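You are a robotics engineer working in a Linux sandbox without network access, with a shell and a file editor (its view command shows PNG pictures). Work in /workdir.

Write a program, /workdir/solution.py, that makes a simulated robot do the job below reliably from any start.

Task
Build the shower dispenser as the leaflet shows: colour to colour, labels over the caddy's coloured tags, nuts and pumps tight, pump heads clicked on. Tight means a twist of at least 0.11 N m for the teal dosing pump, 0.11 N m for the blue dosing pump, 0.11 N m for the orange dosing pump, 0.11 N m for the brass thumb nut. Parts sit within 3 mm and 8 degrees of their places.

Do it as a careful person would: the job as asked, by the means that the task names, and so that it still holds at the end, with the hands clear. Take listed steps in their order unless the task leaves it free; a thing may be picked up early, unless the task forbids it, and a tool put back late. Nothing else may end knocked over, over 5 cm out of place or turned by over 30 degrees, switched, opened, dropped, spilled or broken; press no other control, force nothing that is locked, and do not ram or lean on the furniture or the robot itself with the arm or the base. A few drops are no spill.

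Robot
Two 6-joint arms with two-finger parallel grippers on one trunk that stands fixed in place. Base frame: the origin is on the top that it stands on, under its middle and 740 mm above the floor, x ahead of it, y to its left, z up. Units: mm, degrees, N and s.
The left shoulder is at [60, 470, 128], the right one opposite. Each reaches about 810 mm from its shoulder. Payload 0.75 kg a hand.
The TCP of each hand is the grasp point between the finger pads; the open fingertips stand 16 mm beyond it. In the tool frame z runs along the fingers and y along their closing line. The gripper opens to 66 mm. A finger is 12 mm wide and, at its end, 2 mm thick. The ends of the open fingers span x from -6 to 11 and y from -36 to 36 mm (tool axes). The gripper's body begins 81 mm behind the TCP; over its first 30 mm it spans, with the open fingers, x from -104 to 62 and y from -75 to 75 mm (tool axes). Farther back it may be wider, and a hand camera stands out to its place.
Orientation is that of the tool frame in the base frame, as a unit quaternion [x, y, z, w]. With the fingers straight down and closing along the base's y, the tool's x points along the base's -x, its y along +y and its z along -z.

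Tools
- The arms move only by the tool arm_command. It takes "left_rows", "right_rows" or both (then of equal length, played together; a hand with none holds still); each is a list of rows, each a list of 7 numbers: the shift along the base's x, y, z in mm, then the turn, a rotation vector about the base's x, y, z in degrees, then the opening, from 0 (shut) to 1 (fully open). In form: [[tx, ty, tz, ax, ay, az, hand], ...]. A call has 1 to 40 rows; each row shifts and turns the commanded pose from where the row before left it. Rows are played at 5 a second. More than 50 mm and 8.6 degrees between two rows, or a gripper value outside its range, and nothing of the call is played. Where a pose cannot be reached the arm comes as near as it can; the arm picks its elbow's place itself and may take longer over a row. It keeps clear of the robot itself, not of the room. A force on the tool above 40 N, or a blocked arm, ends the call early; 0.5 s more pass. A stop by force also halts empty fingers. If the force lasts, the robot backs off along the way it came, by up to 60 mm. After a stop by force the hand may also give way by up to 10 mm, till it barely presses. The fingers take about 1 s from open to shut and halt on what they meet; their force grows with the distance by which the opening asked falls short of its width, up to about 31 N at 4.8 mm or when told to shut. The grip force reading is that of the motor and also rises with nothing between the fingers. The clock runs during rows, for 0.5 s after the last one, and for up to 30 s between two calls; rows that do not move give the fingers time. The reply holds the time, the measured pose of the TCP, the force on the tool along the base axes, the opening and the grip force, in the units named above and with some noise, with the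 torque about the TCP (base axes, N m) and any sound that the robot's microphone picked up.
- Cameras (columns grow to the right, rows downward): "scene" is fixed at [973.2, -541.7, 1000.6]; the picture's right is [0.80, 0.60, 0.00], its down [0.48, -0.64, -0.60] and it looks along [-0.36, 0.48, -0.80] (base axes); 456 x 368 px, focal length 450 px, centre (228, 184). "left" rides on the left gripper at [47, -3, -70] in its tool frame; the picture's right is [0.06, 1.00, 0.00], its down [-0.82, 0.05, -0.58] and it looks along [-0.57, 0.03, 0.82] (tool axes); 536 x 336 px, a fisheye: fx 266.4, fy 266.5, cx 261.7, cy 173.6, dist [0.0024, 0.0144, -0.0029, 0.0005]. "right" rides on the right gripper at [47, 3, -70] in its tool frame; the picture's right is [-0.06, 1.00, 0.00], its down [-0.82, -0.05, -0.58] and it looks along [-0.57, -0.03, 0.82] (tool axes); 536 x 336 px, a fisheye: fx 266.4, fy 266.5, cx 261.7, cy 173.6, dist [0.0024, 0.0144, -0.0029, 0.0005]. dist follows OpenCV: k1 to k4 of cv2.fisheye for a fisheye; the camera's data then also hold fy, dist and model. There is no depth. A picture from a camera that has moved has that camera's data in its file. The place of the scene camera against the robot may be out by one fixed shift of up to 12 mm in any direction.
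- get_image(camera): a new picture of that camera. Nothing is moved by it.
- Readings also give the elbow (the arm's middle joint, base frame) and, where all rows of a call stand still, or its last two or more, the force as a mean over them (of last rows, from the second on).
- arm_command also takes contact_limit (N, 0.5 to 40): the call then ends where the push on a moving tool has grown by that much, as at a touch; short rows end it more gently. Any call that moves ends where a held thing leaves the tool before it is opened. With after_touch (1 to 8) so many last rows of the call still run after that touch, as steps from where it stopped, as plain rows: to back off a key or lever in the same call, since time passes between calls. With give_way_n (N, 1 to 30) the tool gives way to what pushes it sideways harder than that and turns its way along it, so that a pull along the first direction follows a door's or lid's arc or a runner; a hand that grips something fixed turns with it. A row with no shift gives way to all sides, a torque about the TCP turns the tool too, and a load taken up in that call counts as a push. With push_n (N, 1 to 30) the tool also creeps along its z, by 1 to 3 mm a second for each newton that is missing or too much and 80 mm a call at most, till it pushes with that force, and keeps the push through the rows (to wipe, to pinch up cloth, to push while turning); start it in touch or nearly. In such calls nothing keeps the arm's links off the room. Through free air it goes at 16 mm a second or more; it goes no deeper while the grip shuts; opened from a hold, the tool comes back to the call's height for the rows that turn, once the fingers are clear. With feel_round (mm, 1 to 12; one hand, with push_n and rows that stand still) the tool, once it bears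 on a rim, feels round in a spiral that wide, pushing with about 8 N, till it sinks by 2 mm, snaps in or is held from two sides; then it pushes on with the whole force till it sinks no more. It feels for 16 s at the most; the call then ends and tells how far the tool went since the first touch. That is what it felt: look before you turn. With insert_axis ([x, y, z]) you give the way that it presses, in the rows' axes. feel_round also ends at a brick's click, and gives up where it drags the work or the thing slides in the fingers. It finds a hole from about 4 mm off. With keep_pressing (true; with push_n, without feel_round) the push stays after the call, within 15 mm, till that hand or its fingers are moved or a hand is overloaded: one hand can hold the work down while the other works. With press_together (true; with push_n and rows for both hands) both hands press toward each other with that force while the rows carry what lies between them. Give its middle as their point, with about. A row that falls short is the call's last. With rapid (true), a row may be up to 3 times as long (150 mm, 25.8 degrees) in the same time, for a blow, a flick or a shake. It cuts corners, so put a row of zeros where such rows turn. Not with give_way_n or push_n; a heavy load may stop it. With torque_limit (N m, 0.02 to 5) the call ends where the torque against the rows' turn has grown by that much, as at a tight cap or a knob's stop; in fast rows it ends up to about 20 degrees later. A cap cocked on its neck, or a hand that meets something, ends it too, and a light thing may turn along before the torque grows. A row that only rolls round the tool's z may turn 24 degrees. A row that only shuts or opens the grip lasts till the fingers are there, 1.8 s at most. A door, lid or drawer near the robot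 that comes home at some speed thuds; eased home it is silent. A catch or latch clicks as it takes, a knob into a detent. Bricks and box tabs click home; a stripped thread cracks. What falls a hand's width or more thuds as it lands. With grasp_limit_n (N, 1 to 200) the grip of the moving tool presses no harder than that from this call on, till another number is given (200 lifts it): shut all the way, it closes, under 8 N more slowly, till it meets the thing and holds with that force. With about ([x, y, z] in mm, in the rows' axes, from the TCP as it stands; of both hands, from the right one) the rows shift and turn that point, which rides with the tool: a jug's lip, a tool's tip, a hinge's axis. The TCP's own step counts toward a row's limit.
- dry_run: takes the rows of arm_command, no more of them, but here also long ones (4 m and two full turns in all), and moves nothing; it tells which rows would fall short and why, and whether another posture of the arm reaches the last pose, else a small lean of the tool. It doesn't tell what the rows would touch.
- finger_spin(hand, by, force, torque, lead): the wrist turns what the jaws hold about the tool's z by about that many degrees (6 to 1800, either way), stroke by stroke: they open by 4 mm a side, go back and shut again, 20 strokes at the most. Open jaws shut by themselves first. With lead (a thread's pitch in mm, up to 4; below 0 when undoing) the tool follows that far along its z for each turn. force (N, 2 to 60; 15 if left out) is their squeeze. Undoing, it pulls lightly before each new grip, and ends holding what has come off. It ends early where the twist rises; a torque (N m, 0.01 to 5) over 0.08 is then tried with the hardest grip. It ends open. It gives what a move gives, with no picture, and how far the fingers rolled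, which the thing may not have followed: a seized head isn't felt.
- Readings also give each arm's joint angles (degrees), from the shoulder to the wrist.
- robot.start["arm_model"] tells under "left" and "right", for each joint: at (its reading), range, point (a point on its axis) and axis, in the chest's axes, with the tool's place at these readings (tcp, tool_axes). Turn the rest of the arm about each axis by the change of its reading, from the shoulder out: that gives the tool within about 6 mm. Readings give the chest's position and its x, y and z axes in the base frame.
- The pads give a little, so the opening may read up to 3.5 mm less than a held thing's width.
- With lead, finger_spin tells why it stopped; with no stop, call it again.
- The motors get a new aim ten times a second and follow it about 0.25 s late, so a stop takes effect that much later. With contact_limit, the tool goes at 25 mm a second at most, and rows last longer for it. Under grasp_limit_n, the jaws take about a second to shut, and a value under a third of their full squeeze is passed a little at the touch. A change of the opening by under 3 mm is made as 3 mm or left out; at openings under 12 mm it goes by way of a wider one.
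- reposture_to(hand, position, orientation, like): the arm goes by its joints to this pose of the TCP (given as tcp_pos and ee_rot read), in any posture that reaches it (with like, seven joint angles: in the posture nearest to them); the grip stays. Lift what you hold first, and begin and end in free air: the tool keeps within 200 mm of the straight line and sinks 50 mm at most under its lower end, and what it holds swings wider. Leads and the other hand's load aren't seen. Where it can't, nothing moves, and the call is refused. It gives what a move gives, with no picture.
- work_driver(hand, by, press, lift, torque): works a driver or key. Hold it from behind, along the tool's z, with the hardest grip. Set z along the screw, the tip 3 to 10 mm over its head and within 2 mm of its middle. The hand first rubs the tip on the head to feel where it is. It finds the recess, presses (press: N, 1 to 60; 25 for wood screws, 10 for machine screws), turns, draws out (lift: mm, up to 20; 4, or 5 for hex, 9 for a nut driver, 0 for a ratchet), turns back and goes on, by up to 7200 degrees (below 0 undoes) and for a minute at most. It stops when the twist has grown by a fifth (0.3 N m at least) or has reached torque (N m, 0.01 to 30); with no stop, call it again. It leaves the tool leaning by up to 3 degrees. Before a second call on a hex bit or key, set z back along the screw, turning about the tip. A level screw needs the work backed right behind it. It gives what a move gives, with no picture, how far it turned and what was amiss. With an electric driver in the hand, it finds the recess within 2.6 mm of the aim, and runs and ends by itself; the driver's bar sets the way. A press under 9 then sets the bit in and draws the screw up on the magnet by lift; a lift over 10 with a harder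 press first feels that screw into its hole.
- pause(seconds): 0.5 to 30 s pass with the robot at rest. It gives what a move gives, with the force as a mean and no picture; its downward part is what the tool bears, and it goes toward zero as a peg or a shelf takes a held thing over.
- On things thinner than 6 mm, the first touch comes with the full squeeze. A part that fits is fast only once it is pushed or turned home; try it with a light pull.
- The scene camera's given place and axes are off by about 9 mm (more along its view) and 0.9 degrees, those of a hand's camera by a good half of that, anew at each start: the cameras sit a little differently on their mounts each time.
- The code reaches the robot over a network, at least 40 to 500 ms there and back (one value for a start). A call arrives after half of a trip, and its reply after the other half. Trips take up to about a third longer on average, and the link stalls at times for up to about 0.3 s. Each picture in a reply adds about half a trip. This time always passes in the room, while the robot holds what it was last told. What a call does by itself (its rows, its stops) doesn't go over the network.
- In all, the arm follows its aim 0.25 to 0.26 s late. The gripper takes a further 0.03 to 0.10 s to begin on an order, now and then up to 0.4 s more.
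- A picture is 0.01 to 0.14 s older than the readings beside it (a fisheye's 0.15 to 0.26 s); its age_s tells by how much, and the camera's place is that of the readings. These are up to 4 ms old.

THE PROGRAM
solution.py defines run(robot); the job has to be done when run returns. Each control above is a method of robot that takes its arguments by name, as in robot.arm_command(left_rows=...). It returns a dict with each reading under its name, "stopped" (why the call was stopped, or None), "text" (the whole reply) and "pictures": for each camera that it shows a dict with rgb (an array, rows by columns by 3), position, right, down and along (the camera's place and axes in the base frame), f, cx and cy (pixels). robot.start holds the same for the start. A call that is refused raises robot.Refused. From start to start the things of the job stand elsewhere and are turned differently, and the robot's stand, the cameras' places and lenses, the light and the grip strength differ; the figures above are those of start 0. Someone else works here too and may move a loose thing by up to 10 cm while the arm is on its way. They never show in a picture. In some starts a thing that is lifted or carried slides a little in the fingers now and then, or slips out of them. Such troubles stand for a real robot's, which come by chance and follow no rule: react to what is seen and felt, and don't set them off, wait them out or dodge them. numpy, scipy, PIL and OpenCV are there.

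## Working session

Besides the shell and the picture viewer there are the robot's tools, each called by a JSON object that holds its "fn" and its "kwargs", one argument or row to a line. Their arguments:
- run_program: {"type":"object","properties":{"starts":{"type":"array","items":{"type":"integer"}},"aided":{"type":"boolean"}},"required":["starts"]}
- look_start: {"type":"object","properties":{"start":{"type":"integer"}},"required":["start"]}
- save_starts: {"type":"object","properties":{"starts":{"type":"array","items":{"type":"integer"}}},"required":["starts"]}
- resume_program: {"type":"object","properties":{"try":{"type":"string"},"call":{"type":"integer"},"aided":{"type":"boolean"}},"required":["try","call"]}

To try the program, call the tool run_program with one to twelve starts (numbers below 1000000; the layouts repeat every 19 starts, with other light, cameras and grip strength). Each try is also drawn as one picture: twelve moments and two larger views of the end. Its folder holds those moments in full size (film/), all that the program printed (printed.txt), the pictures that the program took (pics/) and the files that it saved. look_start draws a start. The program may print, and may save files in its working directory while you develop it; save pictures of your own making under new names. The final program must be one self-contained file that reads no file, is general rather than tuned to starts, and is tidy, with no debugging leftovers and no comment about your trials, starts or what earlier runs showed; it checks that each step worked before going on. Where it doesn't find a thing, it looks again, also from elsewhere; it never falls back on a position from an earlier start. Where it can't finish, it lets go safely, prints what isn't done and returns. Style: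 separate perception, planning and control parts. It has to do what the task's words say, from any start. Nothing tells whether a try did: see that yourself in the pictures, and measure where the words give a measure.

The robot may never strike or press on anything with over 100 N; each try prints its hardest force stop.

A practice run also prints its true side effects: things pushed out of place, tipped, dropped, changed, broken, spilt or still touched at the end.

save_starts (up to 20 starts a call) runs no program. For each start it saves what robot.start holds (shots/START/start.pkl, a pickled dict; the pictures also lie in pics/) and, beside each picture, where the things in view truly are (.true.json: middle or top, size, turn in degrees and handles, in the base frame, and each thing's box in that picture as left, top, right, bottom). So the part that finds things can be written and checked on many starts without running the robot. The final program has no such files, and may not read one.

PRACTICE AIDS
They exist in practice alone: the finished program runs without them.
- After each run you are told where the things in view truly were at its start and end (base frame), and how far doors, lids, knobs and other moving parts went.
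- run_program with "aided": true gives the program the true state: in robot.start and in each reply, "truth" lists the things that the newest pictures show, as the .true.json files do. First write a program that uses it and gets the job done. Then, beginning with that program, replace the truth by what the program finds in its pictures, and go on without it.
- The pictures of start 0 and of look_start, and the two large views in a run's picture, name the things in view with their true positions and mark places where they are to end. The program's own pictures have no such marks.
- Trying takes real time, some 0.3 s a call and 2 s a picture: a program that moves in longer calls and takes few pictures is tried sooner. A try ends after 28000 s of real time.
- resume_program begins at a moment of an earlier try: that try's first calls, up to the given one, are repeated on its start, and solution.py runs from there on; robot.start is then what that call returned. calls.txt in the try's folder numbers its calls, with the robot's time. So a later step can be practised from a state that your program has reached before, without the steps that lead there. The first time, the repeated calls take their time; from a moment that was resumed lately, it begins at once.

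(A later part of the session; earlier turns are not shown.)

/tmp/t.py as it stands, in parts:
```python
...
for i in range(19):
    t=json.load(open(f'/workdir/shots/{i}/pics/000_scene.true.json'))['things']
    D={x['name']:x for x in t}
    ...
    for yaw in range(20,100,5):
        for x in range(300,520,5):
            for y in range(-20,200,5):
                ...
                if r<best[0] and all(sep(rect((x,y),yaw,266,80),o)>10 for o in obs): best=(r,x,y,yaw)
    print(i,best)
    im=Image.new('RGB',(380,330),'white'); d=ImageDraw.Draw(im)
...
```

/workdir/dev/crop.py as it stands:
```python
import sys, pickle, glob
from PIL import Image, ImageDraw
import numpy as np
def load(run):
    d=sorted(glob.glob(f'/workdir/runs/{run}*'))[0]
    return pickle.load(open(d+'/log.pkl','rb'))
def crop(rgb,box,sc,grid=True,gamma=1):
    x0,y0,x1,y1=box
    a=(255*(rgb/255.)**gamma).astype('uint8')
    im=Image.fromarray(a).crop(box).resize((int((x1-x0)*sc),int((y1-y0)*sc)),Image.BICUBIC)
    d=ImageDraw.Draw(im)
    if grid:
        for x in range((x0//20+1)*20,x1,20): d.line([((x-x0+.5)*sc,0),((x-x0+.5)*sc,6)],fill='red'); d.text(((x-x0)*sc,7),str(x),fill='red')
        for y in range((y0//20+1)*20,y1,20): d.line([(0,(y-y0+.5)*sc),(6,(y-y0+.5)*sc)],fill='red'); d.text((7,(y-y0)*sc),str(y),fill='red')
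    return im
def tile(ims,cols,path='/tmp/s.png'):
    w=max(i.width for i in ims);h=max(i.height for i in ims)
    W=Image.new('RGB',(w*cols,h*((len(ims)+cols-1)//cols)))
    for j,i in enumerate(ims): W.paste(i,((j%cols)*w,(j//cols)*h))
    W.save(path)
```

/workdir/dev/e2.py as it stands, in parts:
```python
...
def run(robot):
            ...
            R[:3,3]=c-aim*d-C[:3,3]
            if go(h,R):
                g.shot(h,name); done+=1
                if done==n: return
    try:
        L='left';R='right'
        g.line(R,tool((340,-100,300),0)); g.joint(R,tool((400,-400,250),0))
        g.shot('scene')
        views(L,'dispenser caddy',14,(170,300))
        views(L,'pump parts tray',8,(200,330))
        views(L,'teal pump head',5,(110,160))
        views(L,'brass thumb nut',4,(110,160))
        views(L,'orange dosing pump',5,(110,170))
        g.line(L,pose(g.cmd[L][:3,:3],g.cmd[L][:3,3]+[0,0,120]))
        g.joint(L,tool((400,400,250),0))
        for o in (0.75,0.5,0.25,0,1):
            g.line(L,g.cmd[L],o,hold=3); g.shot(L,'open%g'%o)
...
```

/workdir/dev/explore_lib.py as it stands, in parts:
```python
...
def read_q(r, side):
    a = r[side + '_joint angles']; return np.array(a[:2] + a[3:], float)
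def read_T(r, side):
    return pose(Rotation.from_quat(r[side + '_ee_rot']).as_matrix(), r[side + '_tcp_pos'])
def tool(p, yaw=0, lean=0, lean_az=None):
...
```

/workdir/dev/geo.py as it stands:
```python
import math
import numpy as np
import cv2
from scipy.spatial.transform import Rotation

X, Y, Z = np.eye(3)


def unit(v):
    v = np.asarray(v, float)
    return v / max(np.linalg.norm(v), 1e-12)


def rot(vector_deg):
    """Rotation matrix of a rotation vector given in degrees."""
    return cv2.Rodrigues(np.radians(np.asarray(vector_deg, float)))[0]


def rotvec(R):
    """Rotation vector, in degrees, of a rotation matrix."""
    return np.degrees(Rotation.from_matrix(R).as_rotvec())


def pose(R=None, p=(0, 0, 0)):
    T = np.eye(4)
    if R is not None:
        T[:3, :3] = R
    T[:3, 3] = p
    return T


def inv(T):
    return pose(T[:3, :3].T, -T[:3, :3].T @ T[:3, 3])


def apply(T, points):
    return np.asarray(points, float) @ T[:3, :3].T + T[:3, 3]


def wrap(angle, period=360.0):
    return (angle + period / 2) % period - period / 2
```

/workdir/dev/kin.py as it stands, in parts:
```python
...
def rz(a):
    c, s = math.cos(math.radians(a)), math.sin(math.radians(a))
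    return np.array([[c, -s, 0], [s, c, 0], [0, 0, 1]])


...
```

View /tmp/s.png

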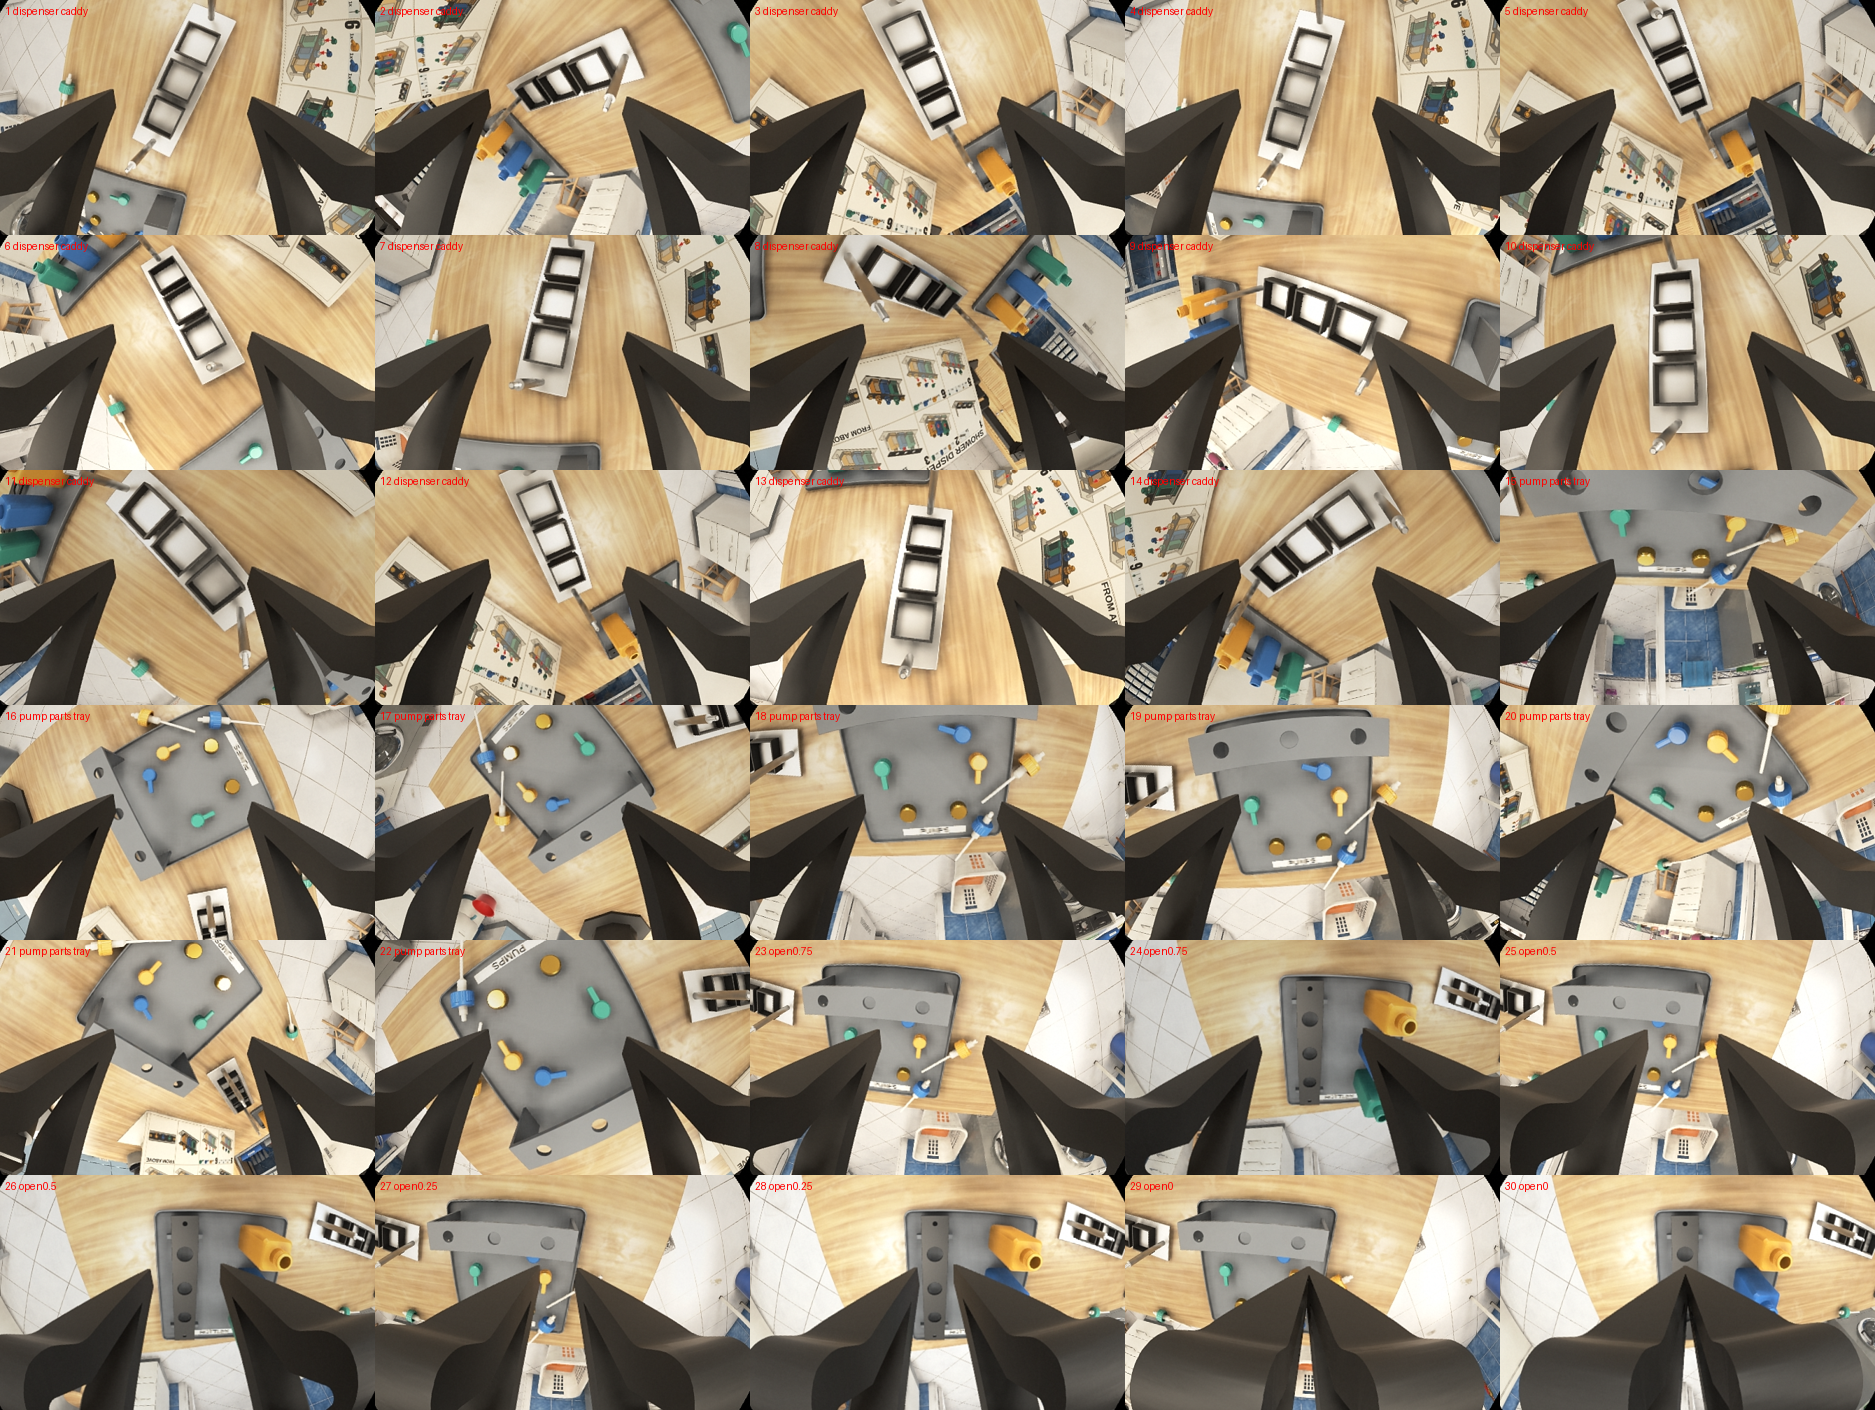

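```bash
cd /workdir/dev; cat > truthlib.py <<'EOF'
import json, pickle
def start_truth(i):
    D={}
    for c in ('scene','left','right'):
        for x in json.load(open(f'/workdir/shots/{i}/pics/000_{c}.true.json'))['things']:
            D[(x['name'],tuple(x['centre']))]=x
    t=list(D.values()); names={x['name']:x for x in t}
    import numpy as np
    if 'pump parts tray' not in names:
        n=[x for x in t if 'nut' in x['name']]; c=np.mean([x['centre'] for x in n],0); y=np.radians(n[0]['yaw'])
        t.append(dict(name='pump parts tray',centre=[c[0]-75*np.sin(y),c[1]+75*np.cos(y),49],size=[240,270,97],yaw=n[0]['yaw'],tilt=0))
    if 'pump bottle tray' not in names:
        b=names['locking bar']; y=np.radians(b['yaw']-90)
        t.append(dict(name='pump bottle tray',centre=[b['centre'][0]+70*np.cos(y),b['centre'][1]+70*np.sin(y),8],size=[240,280,16],yaw=b['yaw']-90,tilt=0))
    return t
EOF
sed -i "s|t=json.load(open(f'/workdir/shots/{i}/pics/000_scene.true.json'))\['things'\]|import truthlib; t=truthlib.start_truth(i)|; s|print(i,best)|pass|; s|range(300,520,5)|range(300,520,15)|" /tmp/t.py; python3 /tmp/t.py
```

```text
(no output)
```

View /tmp/s.png

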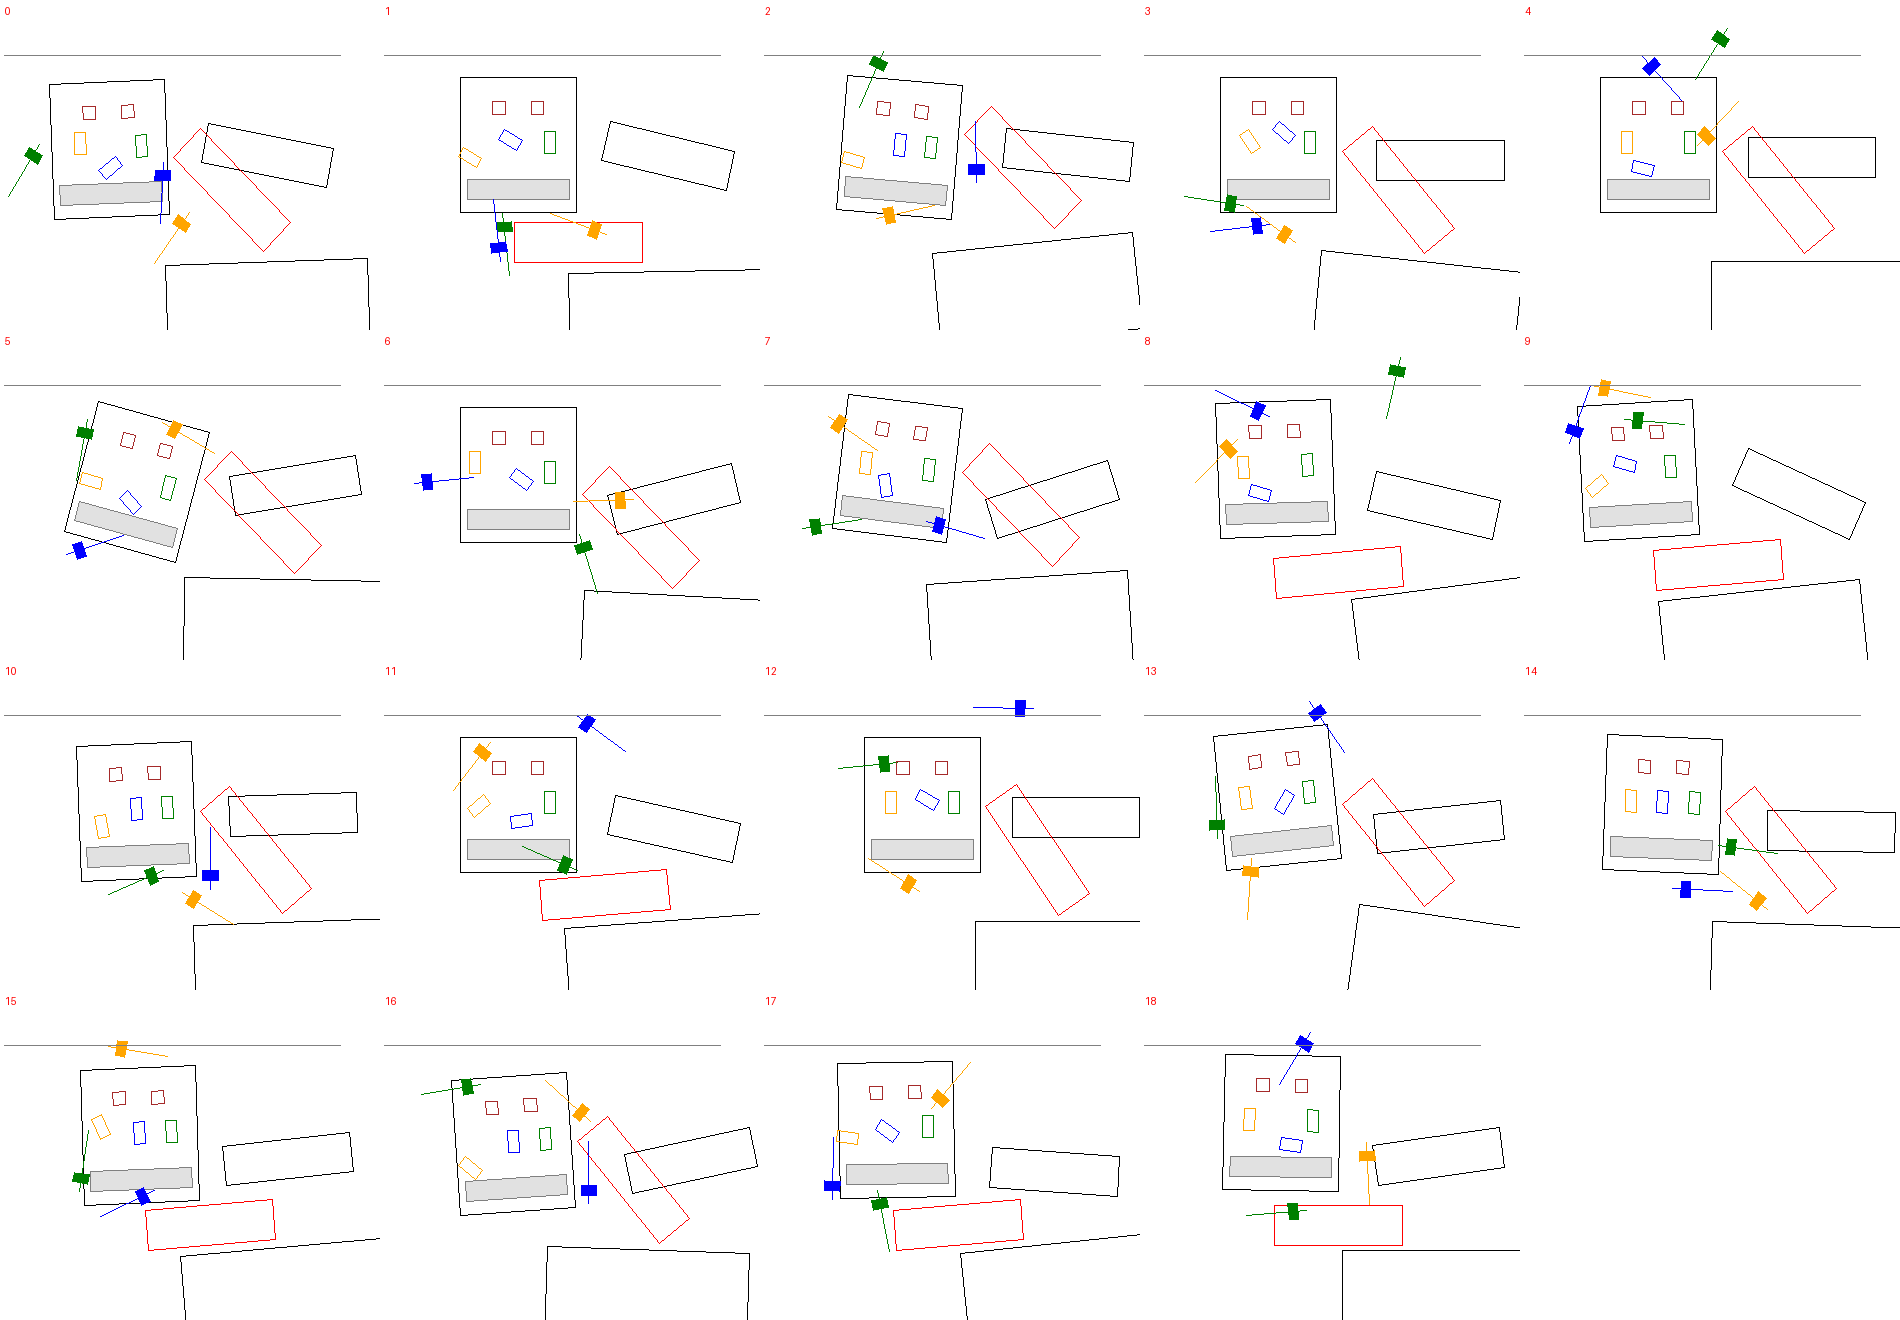

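```bash
cd /workdir/dev; cat > shapes0.py <<'EOF'
from geo import *


def circle(radius, centre=(0, 0), sides=32):
    a = np.arange(sides) * 2 * np.pi / sides
    return np.c_[np.cos(a), np.sin(a)] * radius + centre


def rectangle(width, depth, corner=0.0, centre=(0, 0)):
    half = np.array([width, depth]) / 2 - corner
    steps = np.linspace(0, np.pi / 2, 5) if corner else [0.0]
    return np.array([half * sign + corner * np.array([math.cos(a + k * np.pi / 2), math.sin(a + k * np.pi / 2)])
                     for k, sign in enumerate([(1, 1), (-1, 1), (-1, -1), (1, -1)]) for a in steps]) + centre


class Shape:
    """A rigid thing as convex solids (which hide what is behind them) and sample points on its edges."""

    def __init__(self, spacing=4.0):
        self.spacing = spacing
        self.solids, self.rows, self.paints = [], [], []

    def edge(self, a, b, first, second, paint, sharp, count=None):
        """An edge between two faces; unless it is sharp, it shows only as an outline."""
        a, b = np.asarray(a, float), np.asarray(b, float)
        n = count or max(1, int(round(np.linalg.norm(b - a) / self.spacing)))
        for s in (np.arange(n) + 0.5) / n:
            self.rows.append(np.r_[a + s * (b - a), unit(b - a), first, second, sharp])
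            self.paints.append(paint)

    def loft(self, sections, paint, foot=0.5, top=0.5, skip=()):
        """A convex solid through (outline, height) sections; foot and top say how clearly its rims show."""
        rings = [np.c_[outline, np.full(len(outline), z)] for outline, z in sections]
        n = len(rings[0])
        bands = [[unit(np.cross(lo[(i + 1) % n] - lo[i], hi[i] - lo[i])) for i in range(n)]
                 for lo, hi in zip(rings, rings[1:])]
        planes = [np.r_[-Z, -rings[0][0, 2]], np.r_[Z, rings[-1][0, 2]]]
        for band, lo in zip(bands, rings):
            planes += [np.r_[band[i], band[i] @ lo[i]] for i in range(0, n, 2 if n > 20 else 1)]
        corners = np.vstack(rings)
        self.solids.append((np.array(planes), corners.mean(0), np.linalg.norm(corners - corners.mean(0), axis=1).max()))
        if paint is None:
            return self
        faces = [[-Z] * n] + bands + [[Z] * n]
        for k, ring in enumerate(rings):
            sharp = foot if k == 0 else top if k == len(rings) - 1 else 0.0
            for i in range(n):
                if sharp is not None and i not in skip:
                    self.edge(ring[i], ring[(i + 1) % n], faces[k][i], faces[k + 1][i], paint, sharp)
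                if k and not (i in skip or (i - 1) % n in skip):
                    self.edge(rings[k - 1][i], ring[i], faces[k][i - 1], faces[k][i], paint, 0.0)
        return self

    def prism(self, outline, z0, z1, paint, **options):
        return self.loft([(outline, z0), (outline, z1)], paint, **options)

    def lathe(self, profile, paint, centre=(0, 0), **options):
        return self.loft([(circle(r, centre), z) for r, z in profile], paint, **options)

    def line(self, outline, z, paint, inward=False):
        """A closed edge drawn on an upward face, with the paint inside it (or outside, for a hole)."""
        ring = np.c_[outline, np.full(len(outline), z)]
        for a, b in zip(ring, np.roll(ring, -1, 0)):
            out = unit(np.cross(b - a, Z)) * (-1 if inward else 1)
            self.edge(a, b, Z, out, paint, 1.0)
        return self

    def done(self):
        rows = np.array(self.rows).reshape(-1, 13)
        self.points, self.tangents, self.first, self.second = (rows[:, k:k + 3] for k in (0, 3, 6, 9))
        self.sharp, self.paints = rows[:, 12], np.array(self.paints)
        return self

    def hides(self, eye, points, shrink=0.4):
        """Which of the points cannot be seen from the eye (both in this shape's frame)."""
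        hidden = np.zeros(len(points), bool)
        rays = points - eye
        lengths = (rays ** 2).sum(1)
        for planes, centre, radius in self.solids:
            along = np.clip(rays @ (centre - eye) / lengths, 0, 1)
            near = np.flatnonzero(((eye + along[:, None] * rays - centre) ** 2).sum(1) < radius ** 2)
            if len(near):
                gap = planes[:, 3] - shrink - planes[:, :3] @ eye
                rate = rays[near] @ planes[:, :3].T
                cut = gap / np.where(np.abs(rate) < 1e-9, 1e-9, rate)
                enter = np.where(rate < 0, cut, 0).max(1)
                hidden[near] |= enter < np.where(rate >= 0, cut, 1).min(1).clip(max=1)
        return hidden
EOF
cat > cam0.py <<'EOF'
from shapes0 import *


class View:
    """One picture with its lens."""

    def __init__(self, picture):
        self.rgb = np.asarray(picture["rgb"], np.float32)
        self.height, self.width = self.rgb.shape[:2]
        self.focal = np.array([picture["f"], picture.get("fy", picture["f"])], float)
        self.centre = np.array([picture["cx"], picture["cy"]], float) - 0.5
        self.dist = np.asarray(picture["dist"], float) if picture.get("model") == "fisheye" else None
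        axes = np.array([picture["right"], picture["down"], picture["along"]], float).T
        self.given = pose(Rotation.from_matrix(axes).as_matrix(), picture["position"])
        self.usable = np.ones((self.height, self.width), bool)

    def bend(self, angle):
        k, a = self.dist, angle ** 2
        return angle * (1 + a * (k[0] + a * (k[1] + a * (k[2] + a * k[3]))))

    def project(self, points):
        """Pixels of points given in the camera's frame."""
        points = np.asarray(points, float)
        if self.dist is None:
            return points[..., :2] / np.maximum(points[..., 2:], 1e-3) * self.focal + self.centre
        off = np.maximum(np.hypot(points[..., :1], points[..., 1:2]), 1e-9)
        return points[..., :2] / off * self.bend(np.arctan2(off, points[..., 2:])) * self.focal + self.centre

    def rays(self, pixels):
        """Unit rays, in the camera's frame, through pixels."""
        m = (np.asarray(pixels, float) - self.centre) / self.focal
        off = np.maximum(np.linalg.norm(m, axis=-1, keepdims=True), 1e-9)
        angle = np.arctan(off) if self.dist is None else off
        if self.dist is not None:
            for _ in range(5):
                angle = angle * off / self.bend(angle)
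        return np.concatenate([m / off * np.sin(angle), np.cos(angle)], -1)

    def sees(self, pixels):
        u, v = np.round(pixels[..., 0]).astype(int), np.round(pixels[..., 1]).astype(int)
        inside = (u >= 2) & (v >= 2) & (u < self.width - 2) & (v < self.height - 2)
        return inside & self.usable[v.clip(0, self.height - 1), u.clip(0, self.width - 1)]


def sample(image, pixels):
    """Bilinear samples of an image at an array of pixels (rows x columns x 2)."""
    pixels = np.asarray(pixels, np.float32)
    return cv2.remap(image, pixels[..., 0], pixels[..., 1], cv2.INTER_LINEAR, borderMode=cv2.BORDER_REPLICATE)


def visible_edges(view, shape, T, others=()):
    """Index, pixel and outward pixel normal of the edge samples that show when the shape is at T (camera frame)."""
    eye = inv(T)[:3, 3]
    to_eye = eye - shape.points
    a, b = (shape.first * to_eye).sum(1) > 0, (shape.second * to_eye).sum(1) > 0
    index = np.flatnonzero((a != b) | (a & b & (shape.sharp > 0)))
    points = apply(T, shape.points[index])
    keep = view.sees(view.project(points)) & (points[:, 2] > 0)
    index, points = index[keep], points[keep]
    keep = ~shape.hides(eye, shape.points[index])
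    for other, T_other in others:
        back = inv(T_other)
        keep &= ~other.hides(back[:3, 3], apply(back, points))
    index, points = index[keep], points[keep]
    pixels = view.project(points)
    along = view.project(points + 0.1 * shape.tangents[index] @ T[:3, :3].T) - pixels
    normals = np.c_[along[:, 1], -along[:, 0]] / np.maximum(np.linalg.norm(along, axis=1, keepdims=True), 1e-9)
    outline = (a != b)[index]
    out = np.where(outline[:, None], shape.first[index] + shape.second[index], shape.second[index])
    step = view.project(points + 0.1 * out @ T[:3, :3].T) - pixels
    normals *= np.where((step * normals).sum(1) < 0, -1, 1)[:, None]
    return index, pixels, normals, outline
EOF
cat > meas.py <<'EOF'
from cam0 import *
from kin import *
from crop import load, crop, tile
from PIL import Image, ImageDraw
from scipy.optimize import least_squares
np.set_printoptions(precision=2,suppress=True,linewidth=200)
def finger_mask(views):
    g=np.array([cv2.GaussianBlur(v.rgb.max(2),(0,0),1) for v in views])
    m=(np.percentile(g,80,axis=0)<135).astype('uint8')
    m=cv2.morphologyEx(m,cv2.MORPH_OPEN,np.ones((5,5)))
    return cv2.dilate(m,np.ones((9,9)))==0
def profiles(view,pix,nor,R):
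    s=np.arange(-R-1,R+1.01,0.5); tan=np.c_[-nor[:,1],nor[:,0]]
    c=sum(sample(view.rgb,pix[:,None]+s[None,:,None]*nor[:,None]+k*tan[:,None]) for k in (-1,0,1))/3
    g=np.linalg.norm(c[:,4:]-c[:,:-4],axis=2)+np.linalg.norm(c[:,3:-1]-c[:,1:-3],axis=2)
    return s[2:-2],g
def nearest(view,pix,nor,R,sig):
    s,g=profiles(view,pix,nor,R)
    pk=np.zeros_like(g,bool); pk[:,1:-1]=(g[:,1:-1]>g[:,:-2])&(g[:,1:-1]>=g[:,2:])
    sc=np.where(pk,np.minimum(g,150)*np.exp(-s**2/2/sig**2),0); k=sc.argmax(1).clip(1,len(s)-2); i=np.arange(len(k))
    d=0.5*(g[i,k-1]-g[i,k+1])/np.minimum(g[i,k-1]-2*g[i,k]+g[i,k+1],-1e-6)
    return s[k]+0.5*d.clip(-1,1), np.where(sc[i,k]>0,np.clip((g[i,k]-12)/50,0,1),0)
def twist(x): return pose(rot(x[3:]),x[:3])
def overlay(view,items,box=None,sc=3,gamma=.7):
    box=box or (0,0,view.width,view.height)
    im=crop(view.rgb,box,sc,False,gamma); d=ImageDraw.Draw(im)
    for k,(sh,T) in enumerate(items):
        idx,pix,nor,ol=visible_edges(view,sh,T,[o for j,o in enumerate(items) if j!=k])
        for p,o in zip((pix-box[:2]+.5)*sc,ol): d.ellipse([p[0]-1,p[1]-1,p[0]+.5,p[1]+.5],fill='red' if o else 'cyan')
    return im
def around(view,sh,T,m=15):
    p=view.project(apply(T,sh.points)); lo=np.maximum(p.min(0)-m,0); hi=np.minimum(p.max(0)+m,[view.width,view.height])
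    return (int(lo[0]),int(lo[1]),int(hi[0]),int(hi[1]))
def coarse(view,sh,T,span=7):
    g=cv2.GaussianBlur(view.rgb.mean(2),(0,0),2); gx=cv2.Sobel(g,cv2.CV_32F,1,0)/8; gy=cv2.Sobel(g,cv2.CV_32F,0,1)/8
    G=np.dstack([gx,gy])*view.usable[...,None]
    idx,pix,nor,ol=visible_edges(view,sh,T); P=apply(T,sh.points[idx]); best=(-1,None)
    r=np.arange(-span,span+.1,.5)
    for scl in (.96,1,1.04):
      for c in np.arange(-6,6.1,1.5):
        Ts=[pose(rot((a,b,c)),(0,0,0)) for a in r for b in r]
        Q=P+(scl-1)*P.mean(0)
        uv=view.project(np.einsum('kij,nj->kni',np.array([t[:3,:3] for t in Ts]),Q))
        s=np.minimum(np.abs((sample(G,uv)*nor).sum(2)),12).mean(1); k=s.argmax()
        if s[k]>best[0]: best=(s[k],Ts[k]@pose(None,(scl-1)*P.mean(0))@T)
    return best[1]
def refine(view,sh,T,sched=(5,4,3,2,1.5,1.5,1),others=()):
    for sig in sched:
        idx,pix,nor,ol=visible_edges(view,sh,T,others); off,w=nearest(view,pix,nor,int(2*sig+2),sig); P=apply(T,sh.points[idx]); c=P.mean(0)
        f=lambda x:np.r_[w*(((view.project(apply(twist(x),P-c)+c)-pix)*nor).sum(1)-off),x*.05]
        x=least_squares(f,np.zeros(6),loss='cauchy',f_scale=sig/2.5).x; T=pose(None,c)@twist(x)@pose(None,-c)@T
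    r=f(x)[:-6]
    return T,np.mean((np.abs(r)<.7)&(w>.3))
def bundle(make,dims,views,Ts,free,sched=(2,1.5,1,1),prior=.3):
    dims=dict(dims); Ts=list(Ts)
    for sig in sched:
        sh=make(**dims); D=[]
        for k in free:
            s2=make(**{**dims,k:dims[k]+1e-4}); D.append((s2.points-sh.points)/1e-4)
        D=np.array(D); n=len(free); H=np.eye(n)*prior; b=np.zeros(n); back=[]; R=[]
        for v,T in zip(views,Ts):
            idx,pix,nor,ol=visible_edges(v,sh,T); off,w=nearest(v,pix,nor,4,sig); P=apply(T,sh.points[idx]); c=P.mean(0)
            w=w/np.sqrt(1+(off/(sig/2))**2); R.append(off[w>.3])
            jac=lambda dP:((v.project(P+dP*1e-3)-pix)*nor).sum(1)/1e-3*w
            A=np.array([jac(apply(twist(e*1e-3),P-c)*1e3-(P-c)*1e3) for e in np.eye(6)]).T
            B=np.array([jac(d[idx]@T[:3,:3].T) for d in D]).T; r=off*w
            Ai=np.linalg.inv(A.T@A+np.eye(6)*.01); H+=B.T@B-B.T@A@Ai@A.T@B; b+=B.T@r-B.T@A@Ai@A.T@r; back.append((Ai,A,B,r,c))
        x=np.linalg.solve(H,b)
        for k,d in zip(free,x): dims[k]+=d
        for i,(Ai,A,B,r,c) in enumerate(back): Ts[i]=pose(None,c)@twist(Ai@A.T@(r-B@x))@pose(None,-c)@Ts[i]
    print({k:round(float(v),2) for k,v in dims.items()},np.concatenate(R).std(),np.sqrt(np.diag(np.linalg.inv(H))))
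    return dims,Ts
def tpose(t,z=None):
    c=list(t['centre']); c[2]=t['foot_top_z'][0] if z is None else z
    return pose(rz(t['yaw']),c)
def find(l,name): return [t for t in l['truth'] if t['name']==name]
EOF
cat > m1.py <<'EOF'
from meas import *
import pickle
def caddy(th=4,pitch=66,outer=58,wall=3,h=22,px=115,pr=7,ph=110,sr=4,W=80,sy=0):
    s=Shape(5); s.prism(rectangle(266,W),0,th,'plate',foot=None)
    for k in (-1,0,1):
        for a,(w,d,cx,cy) in enumerate([(outer,wall,0,(outer-wall)/2),(outer,wall,0,-(outer-wall)/2),(wall,outer,(outer-wall)/2,0),(wall,outer,-(outer-wall)/2,0)]):
            s.prism(rectangle(w,d,0,(cx+k*pitch,cy+sy)),th,h,None)
        for size,sg in ((outer,1),(outer-2*wall,-1)):
            o=rectangle(size,size,0,(k*pitch,sy))
            for a,b in zip(o,np.roll(o,-1,0)):
                n=unit(np.cross(np.r_[b-a,0],Z))*sg
                s.edge(np.r_[a,h],np.r_[b,h],Z,n,'black',0,12); s.edge(np.r_[a,th],np.r_[b,th],n,-Z,'black',0,12)
    for k in (-1,1):
        s.lathe([(pr,th),(pr,ph)],'steel',(k*px,0),foot=None); s.lathe([(sr,ph),(sr,128)],'steel',(k*px,0),foot=None)
    return s.done()
if __name__=='__main__':
    L=load('005'); ids=list(range(1,15))+list(range(33,47))
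    V={i:View(L[i]['pic']) for i in range(1,65)}
    M={'left':finger_mask([V[i] for i in range(1,23)]),'right':finger_mask([V[i] for i in range(33,65)])}
    for i in V: V[i].usable=M[L[i]['cam']]
    Tc=tpose(find(L[0],'dispenser caddy')[0]); sh=caddy(); Ts=[]
    for i in ids:
        T=coarse(V[i],sh,inv(V[i].given)@Tc); T,q=refine(V[i],sh,T); Ts.append(T); print(i,round(q,2),end='; ')
    dims=dict(th=4,pitch=66,outer=58,wall=3,h=22,px=115,pr=7,ph=110,sr=4,W=80,sy=0)
    for _ in range(3): dims,Ts=bundle(caddy,dims,[V[i] for i in ids],Ts,[k for k in dims if k!='th'])
    sh=caddy(**dims)
    for i,T in zip(ids,Ts):
        C=Tc@inv(T); E=C@inv(V[i].given); tcp=np.array(L[i]['read'][L[i]['cam']+'_tcp_pos'])
        print(i,L[i]['cam'],apply(E,tcp)-tcp,rotvec(E[:3,:3]),'tool',rotvec(E[:3,:3])@Rotation.from_quat(L[i]['read'][L[i]['cam']+'_ee_rot']).as_matrix(),L[i]['read'][L[i]['cam']+'_joint angles'])
    pickle.dump((ids,Ts,dims),open('/tmp/caddyfit.pkl','wb'))
    tile([overlay(V[i],[(sh,Ts[ids.index(i)])],around(V[i],sh,Ts[ids.index(i)]),2.6) for i in (2,8,44,38)],2)
EOF
time python3 m1.py
```

```text
1 0.53; 2 0.55; 3 0.46; 4 0.51; 5 0.62; 6 0.57; 7 0.61; 8 0.53; 9 0.54; 10 0.52; 11 0.51; 12 0.57; 13 0.49; 14 0.46; 33 0.53; 34 0.58; 35 0.55; 36 0.5; 37 0.52; 38 0.55; 39 0.61; 40 0.56; 41 0.49; 42 0.53; 43 0.51; 44 0.53; 45 0.58; 46 0.58; {'th': 4.0, 'pitch': 66.55, 'outer': 55.71, 'wall': 2.54, 'h': 24.33, 'px': 115.81, 'pr': 5.87, 'ph': 110.25, 'sr': 3.01, 'W': 79.8, 'sy': -0.28} 0.6016471247374353 [0.06 0.08 0.05 0.12 0.12 0.03 0.12 0.04 0.07 0.03]
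{'th': 4.0, 'pitch': 66.92, 'outer': 55.48, 'wall': 2.62, 'h': 24.39, 'px': 117.08, 'pr': 5.44, 'ph': 109.7, 'sr': 2.54, 'W': 79.68, 'sy': -0.34} 0.5430569182144462 [0.06 0.07 0.05 0.12 0.11 0.03 0.1  0.04 0.07 0.03]
{'th': 4.0, 'pitch': 66.9, 'outer': 55.4, 'wall': 2.61, 'h': 24.43, 'px': 117.72, 'pr': 5.37, 'ph': 109.08, 'sr': 2.1, 'W': 79.6, 'sy': -0.32} 0.5105123179961385 [0.05 0.07 0.05 0.12 0.11 0.03 0.1  0.03 0.07 0.03]
1 left [  3.1   -0.36 -10.11] [-1.09  2.99  5.14] tool [-0.9  -0.17 -5.98] [51.9, 31.5, 0.0, 44.7, 3.2, 79.4, 143.3]
2 left [-0.04 -4.63 -4.91] [2.   2.99 5.31] tool [-0.2   0.95 -6.34] [30.6, 23.6, 0.0, 65.6, 27.2, 87.1, -26.1]
3 left [ 1.02 -2.57 -8.27] [-0.33  1.24  5.61] tool [ 1.08  0.48 -5.63] [49.1, 32.3, 0.0, 45.7, -5.6, 86.5, -84.7]
4 left [  1.7   -1.66 -10.12] [-0.4   3.42  4.9 ] tool [-0.85 -0.1  -5.92] [47.4, 29.7, 0.0, 50.3, 13.6, 75.9, 130.2]
5 left [ 0.04 -3.7  -6.21] [-0.01  1.44  5.49] tool [ 0.44  0.61 -5.63] [41.0, 28.7, 0.0, 49.7, 6.6, 85.4, -91.1]
6 left [-0.42  0.72 -9.65] [0.73 3.87 3.91] tool [-0.    0.78 -5.5 ] [27.9, 33.6, 0.0, 48.2, 39.7, 91.2, 65.7]
7 left [ 1.95  0.07 -8.91] [-1.29  4.81  3.53] tool [-1.04  1.07 -5.92] [34.5, 14.2, 0.0, 87.1, 37.4, 54.3, 95.7]
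8 left [-0.93 -5.42 -3.37] [0.9  3.38 4.06] tool [ 0.39  0.13 -5.34] [25.2, 31.8, 0.0, 60.4, 39.2, 77.4, -143.8]
9 left [ 1.16 -5.47 -5.33] [1.63 4.13 5.05] tool [-1.05  0.87 -6.59] [35.3, 17.3, 0.0, 79.8, 31.7, 68.7, 15.3]
10 left [ -2.43  -1.6  -10.22] [-0.26  3.79  3.69] tool [ 0.23  0.65 -5.25] [34.5, 24.3, 0.0, 76.7, 45.0, 62.6, 81.8]
11 left [ 2.11 -0.47 -9.83] [0.94 2.95 5.13] tool [-0.72  0.84 -5.89] [43.6, 42.6, 0.0, 36.0, 18.3, 91.8, 67.7]
12 left [ 2.51 -1.16 -8.87] [-0.95  0.75  5.63] tool [ 0.42  0.23 -5.74] [50.6, 35.1, 0.0, 35.0, -7.1, 96.4, -83.3]
13 left [ 0.86  0.5  -9.25] [-0.61  5.03  3.17] tool [-0.79  1.49 -5.73] [32.0, 27.8, 0.0, 68.6, 47.4, 69.0, 96.4]
14 left [13.05  7.58 -1.97] [1.02 4.77 4.96] tool [ 3.08  2.22 -5.82] [42.8, 42.7, 0.0, 32.4, 11.3, 100.9, -17.9]
33 right [ 2.2  -2.65 -3.68] [ 0.84  5.36 -2.95] tool [-0.67  2.63  5.55] [34.2, 15.1, 0.0, 82.9, 34.3, 65.0, 30.3]
34 right [ 2.86 -6.64 -7.27] [-0.34  4.2  -3.77] tool [1.35 2.85 4.69] [47.9, 41.8, 0.0, 34.7, 10.7, 94.0, 70.8]
35 right [ -1.94 -25.35  -6.99] [ 1.56  2.75 -2.92] tool [-2.78  1.02  3.12] [48.3, 41.7, 0.0, 19.3, 5.9, 116.0, 15.4]
36 right [ 2.7  -4.6  -9.07] [ 0.64  3.62 -3.86] tool [ 0.25 -2.11  4.89] [45.6, 26.7, 0.0, 48.7, 3.0, 79.3, -156.4]
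37 right [ 5.29 -3.18  4.33] [ 0.84  4.74 -2.17] tool [ 1.35 -1.35  4.93] [29.9, 17.4, 0.0, 83.8, 41.7, 55.1, 159.3]
38 right [ 2.18 -2.63  3.28] [-0.79  4.53 -2.08] tool [-2.49  0.68  4.34] [21.0, 30.3, 0.0, 63.9, 39.6, 94.0, -43.4]
39 right [ 2.33 -8.16 -7.49] [-0.27  3.44 -3.83] tool [-2.93  0.24  4.23] [45.7, 42.3, 0.0, 30.8, 3.7, 100.1, -47.1]
40 right [ 0.21 -4.09 -1.1 ] [-1.5   4.18 -2.04] tool [0.72 2.37 4.22] [31.5, 42.9, 0.0, 31.8, 37.8, 103.2, 49.4]
41 right [ 1.33 -4.51 -5.54] [-1.17  4.21 -3.15] tool [-0.15  2.92  4.52] [39.3, 43.1, 0.0, 31.8, 23.5, 101.7, 36.0]
42 right [ 1.93 -2.29 -0.82] [-1.23  3.78 -2.65] tool [-2.56  0.46  4.  ] [28.1, 36.6, 0.0, 45.8, 24.6, 98.5, -58.7]
43 right [ 1.12 -8.21 -5.12] [-0.03  3.12 -4.  ] tool [-1.74 -1.1   4.64] [44.8, 32.7, 0.0, 51.9, 6.2, 80.6, -91.7]
44 right [ -1.92 -19.52  -9.42] [ 3.04  3.23 -3.39] tool [-3.02  1.73  4.37] [44.7, 32.7, 0.0, 53.0, 11.8, 79.5, 39.7]
45 right [ 4.91 -3.62 -9.61] [ 0.89  3.86 -4.46] tool [-0.4  -2.12  5.56] [44.5, 24.9, 0.0, 63.9, 4.3, 67.4, -135.6]
46 right [ 2.35 -4.09 -3.5 ] [-1.59  3.28 -3.18] tool [-2.81  0.82  3.86] [37.8, 43.8, 0.0, 28.2, 12.0, 105.6, -57.9]
real	0m59.420s
user	0m59.823s
sys	0m0.619s
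```

View /tmp/s.png

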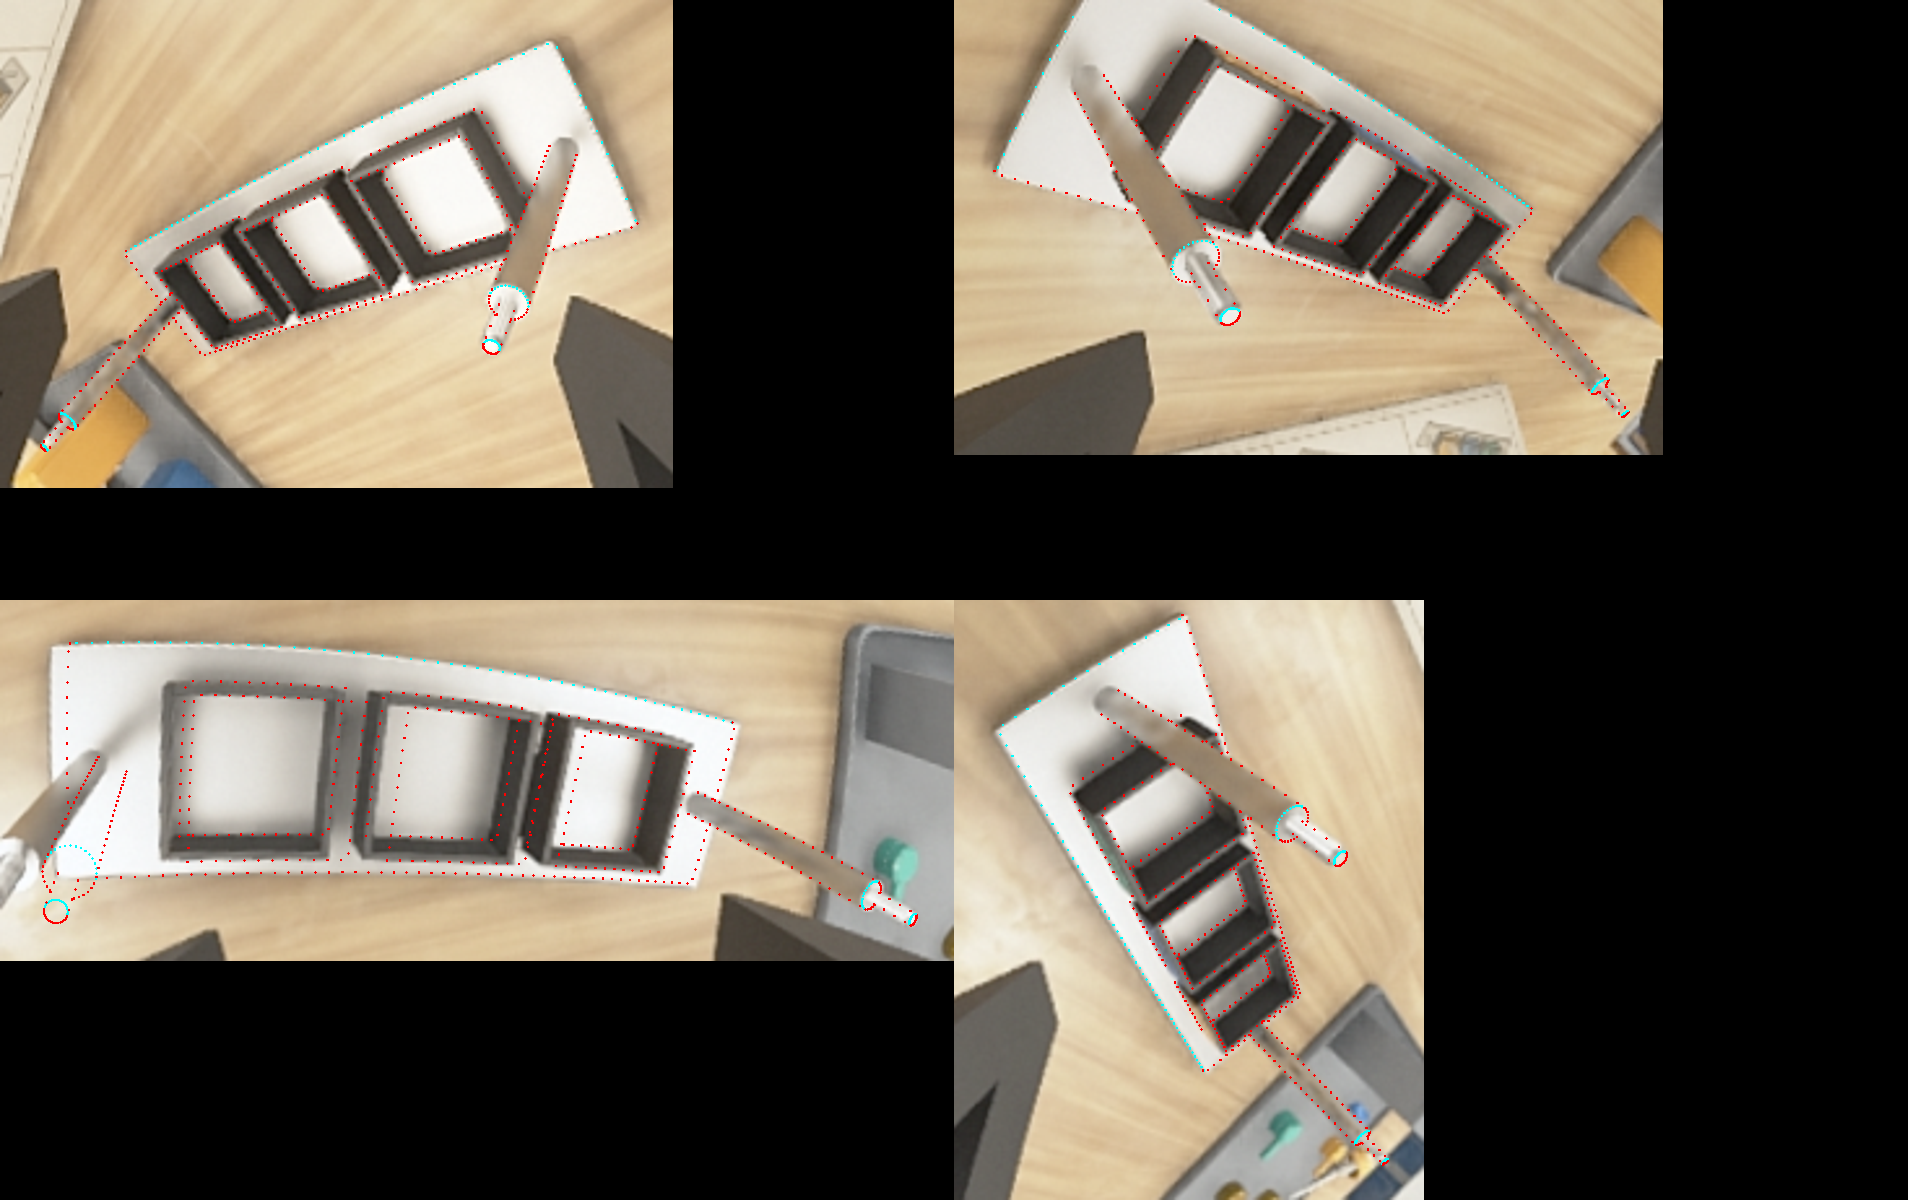

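```bash
cd /workdir/dev; python3 -c "
from crop import *
L=load('005')
print([(i,L[i]['read']['left_gripper_width'],L[i]['read']['right_gripper_width']) for i in range(22,33)])
ims=[crop(L[i]['pic']['rgb'],(0,100,536,336),3,gamma=.55) for i in (31,25)]
tile(ims,1)
"
```

```text
[(22, 66.0, 66.0), (23, 50.0, 66.0), (24, 50.0, 50.0), (25, 33.0, 50.0), (26, 33.0, 33.0), (27, 17.0, 33.0), (28, 17.0, 17.0), (29, 0.0, 17.0), (30, 0.0, 0.0), (31, 66.0, 0.0), (32, 66.0, 66.0)]
```

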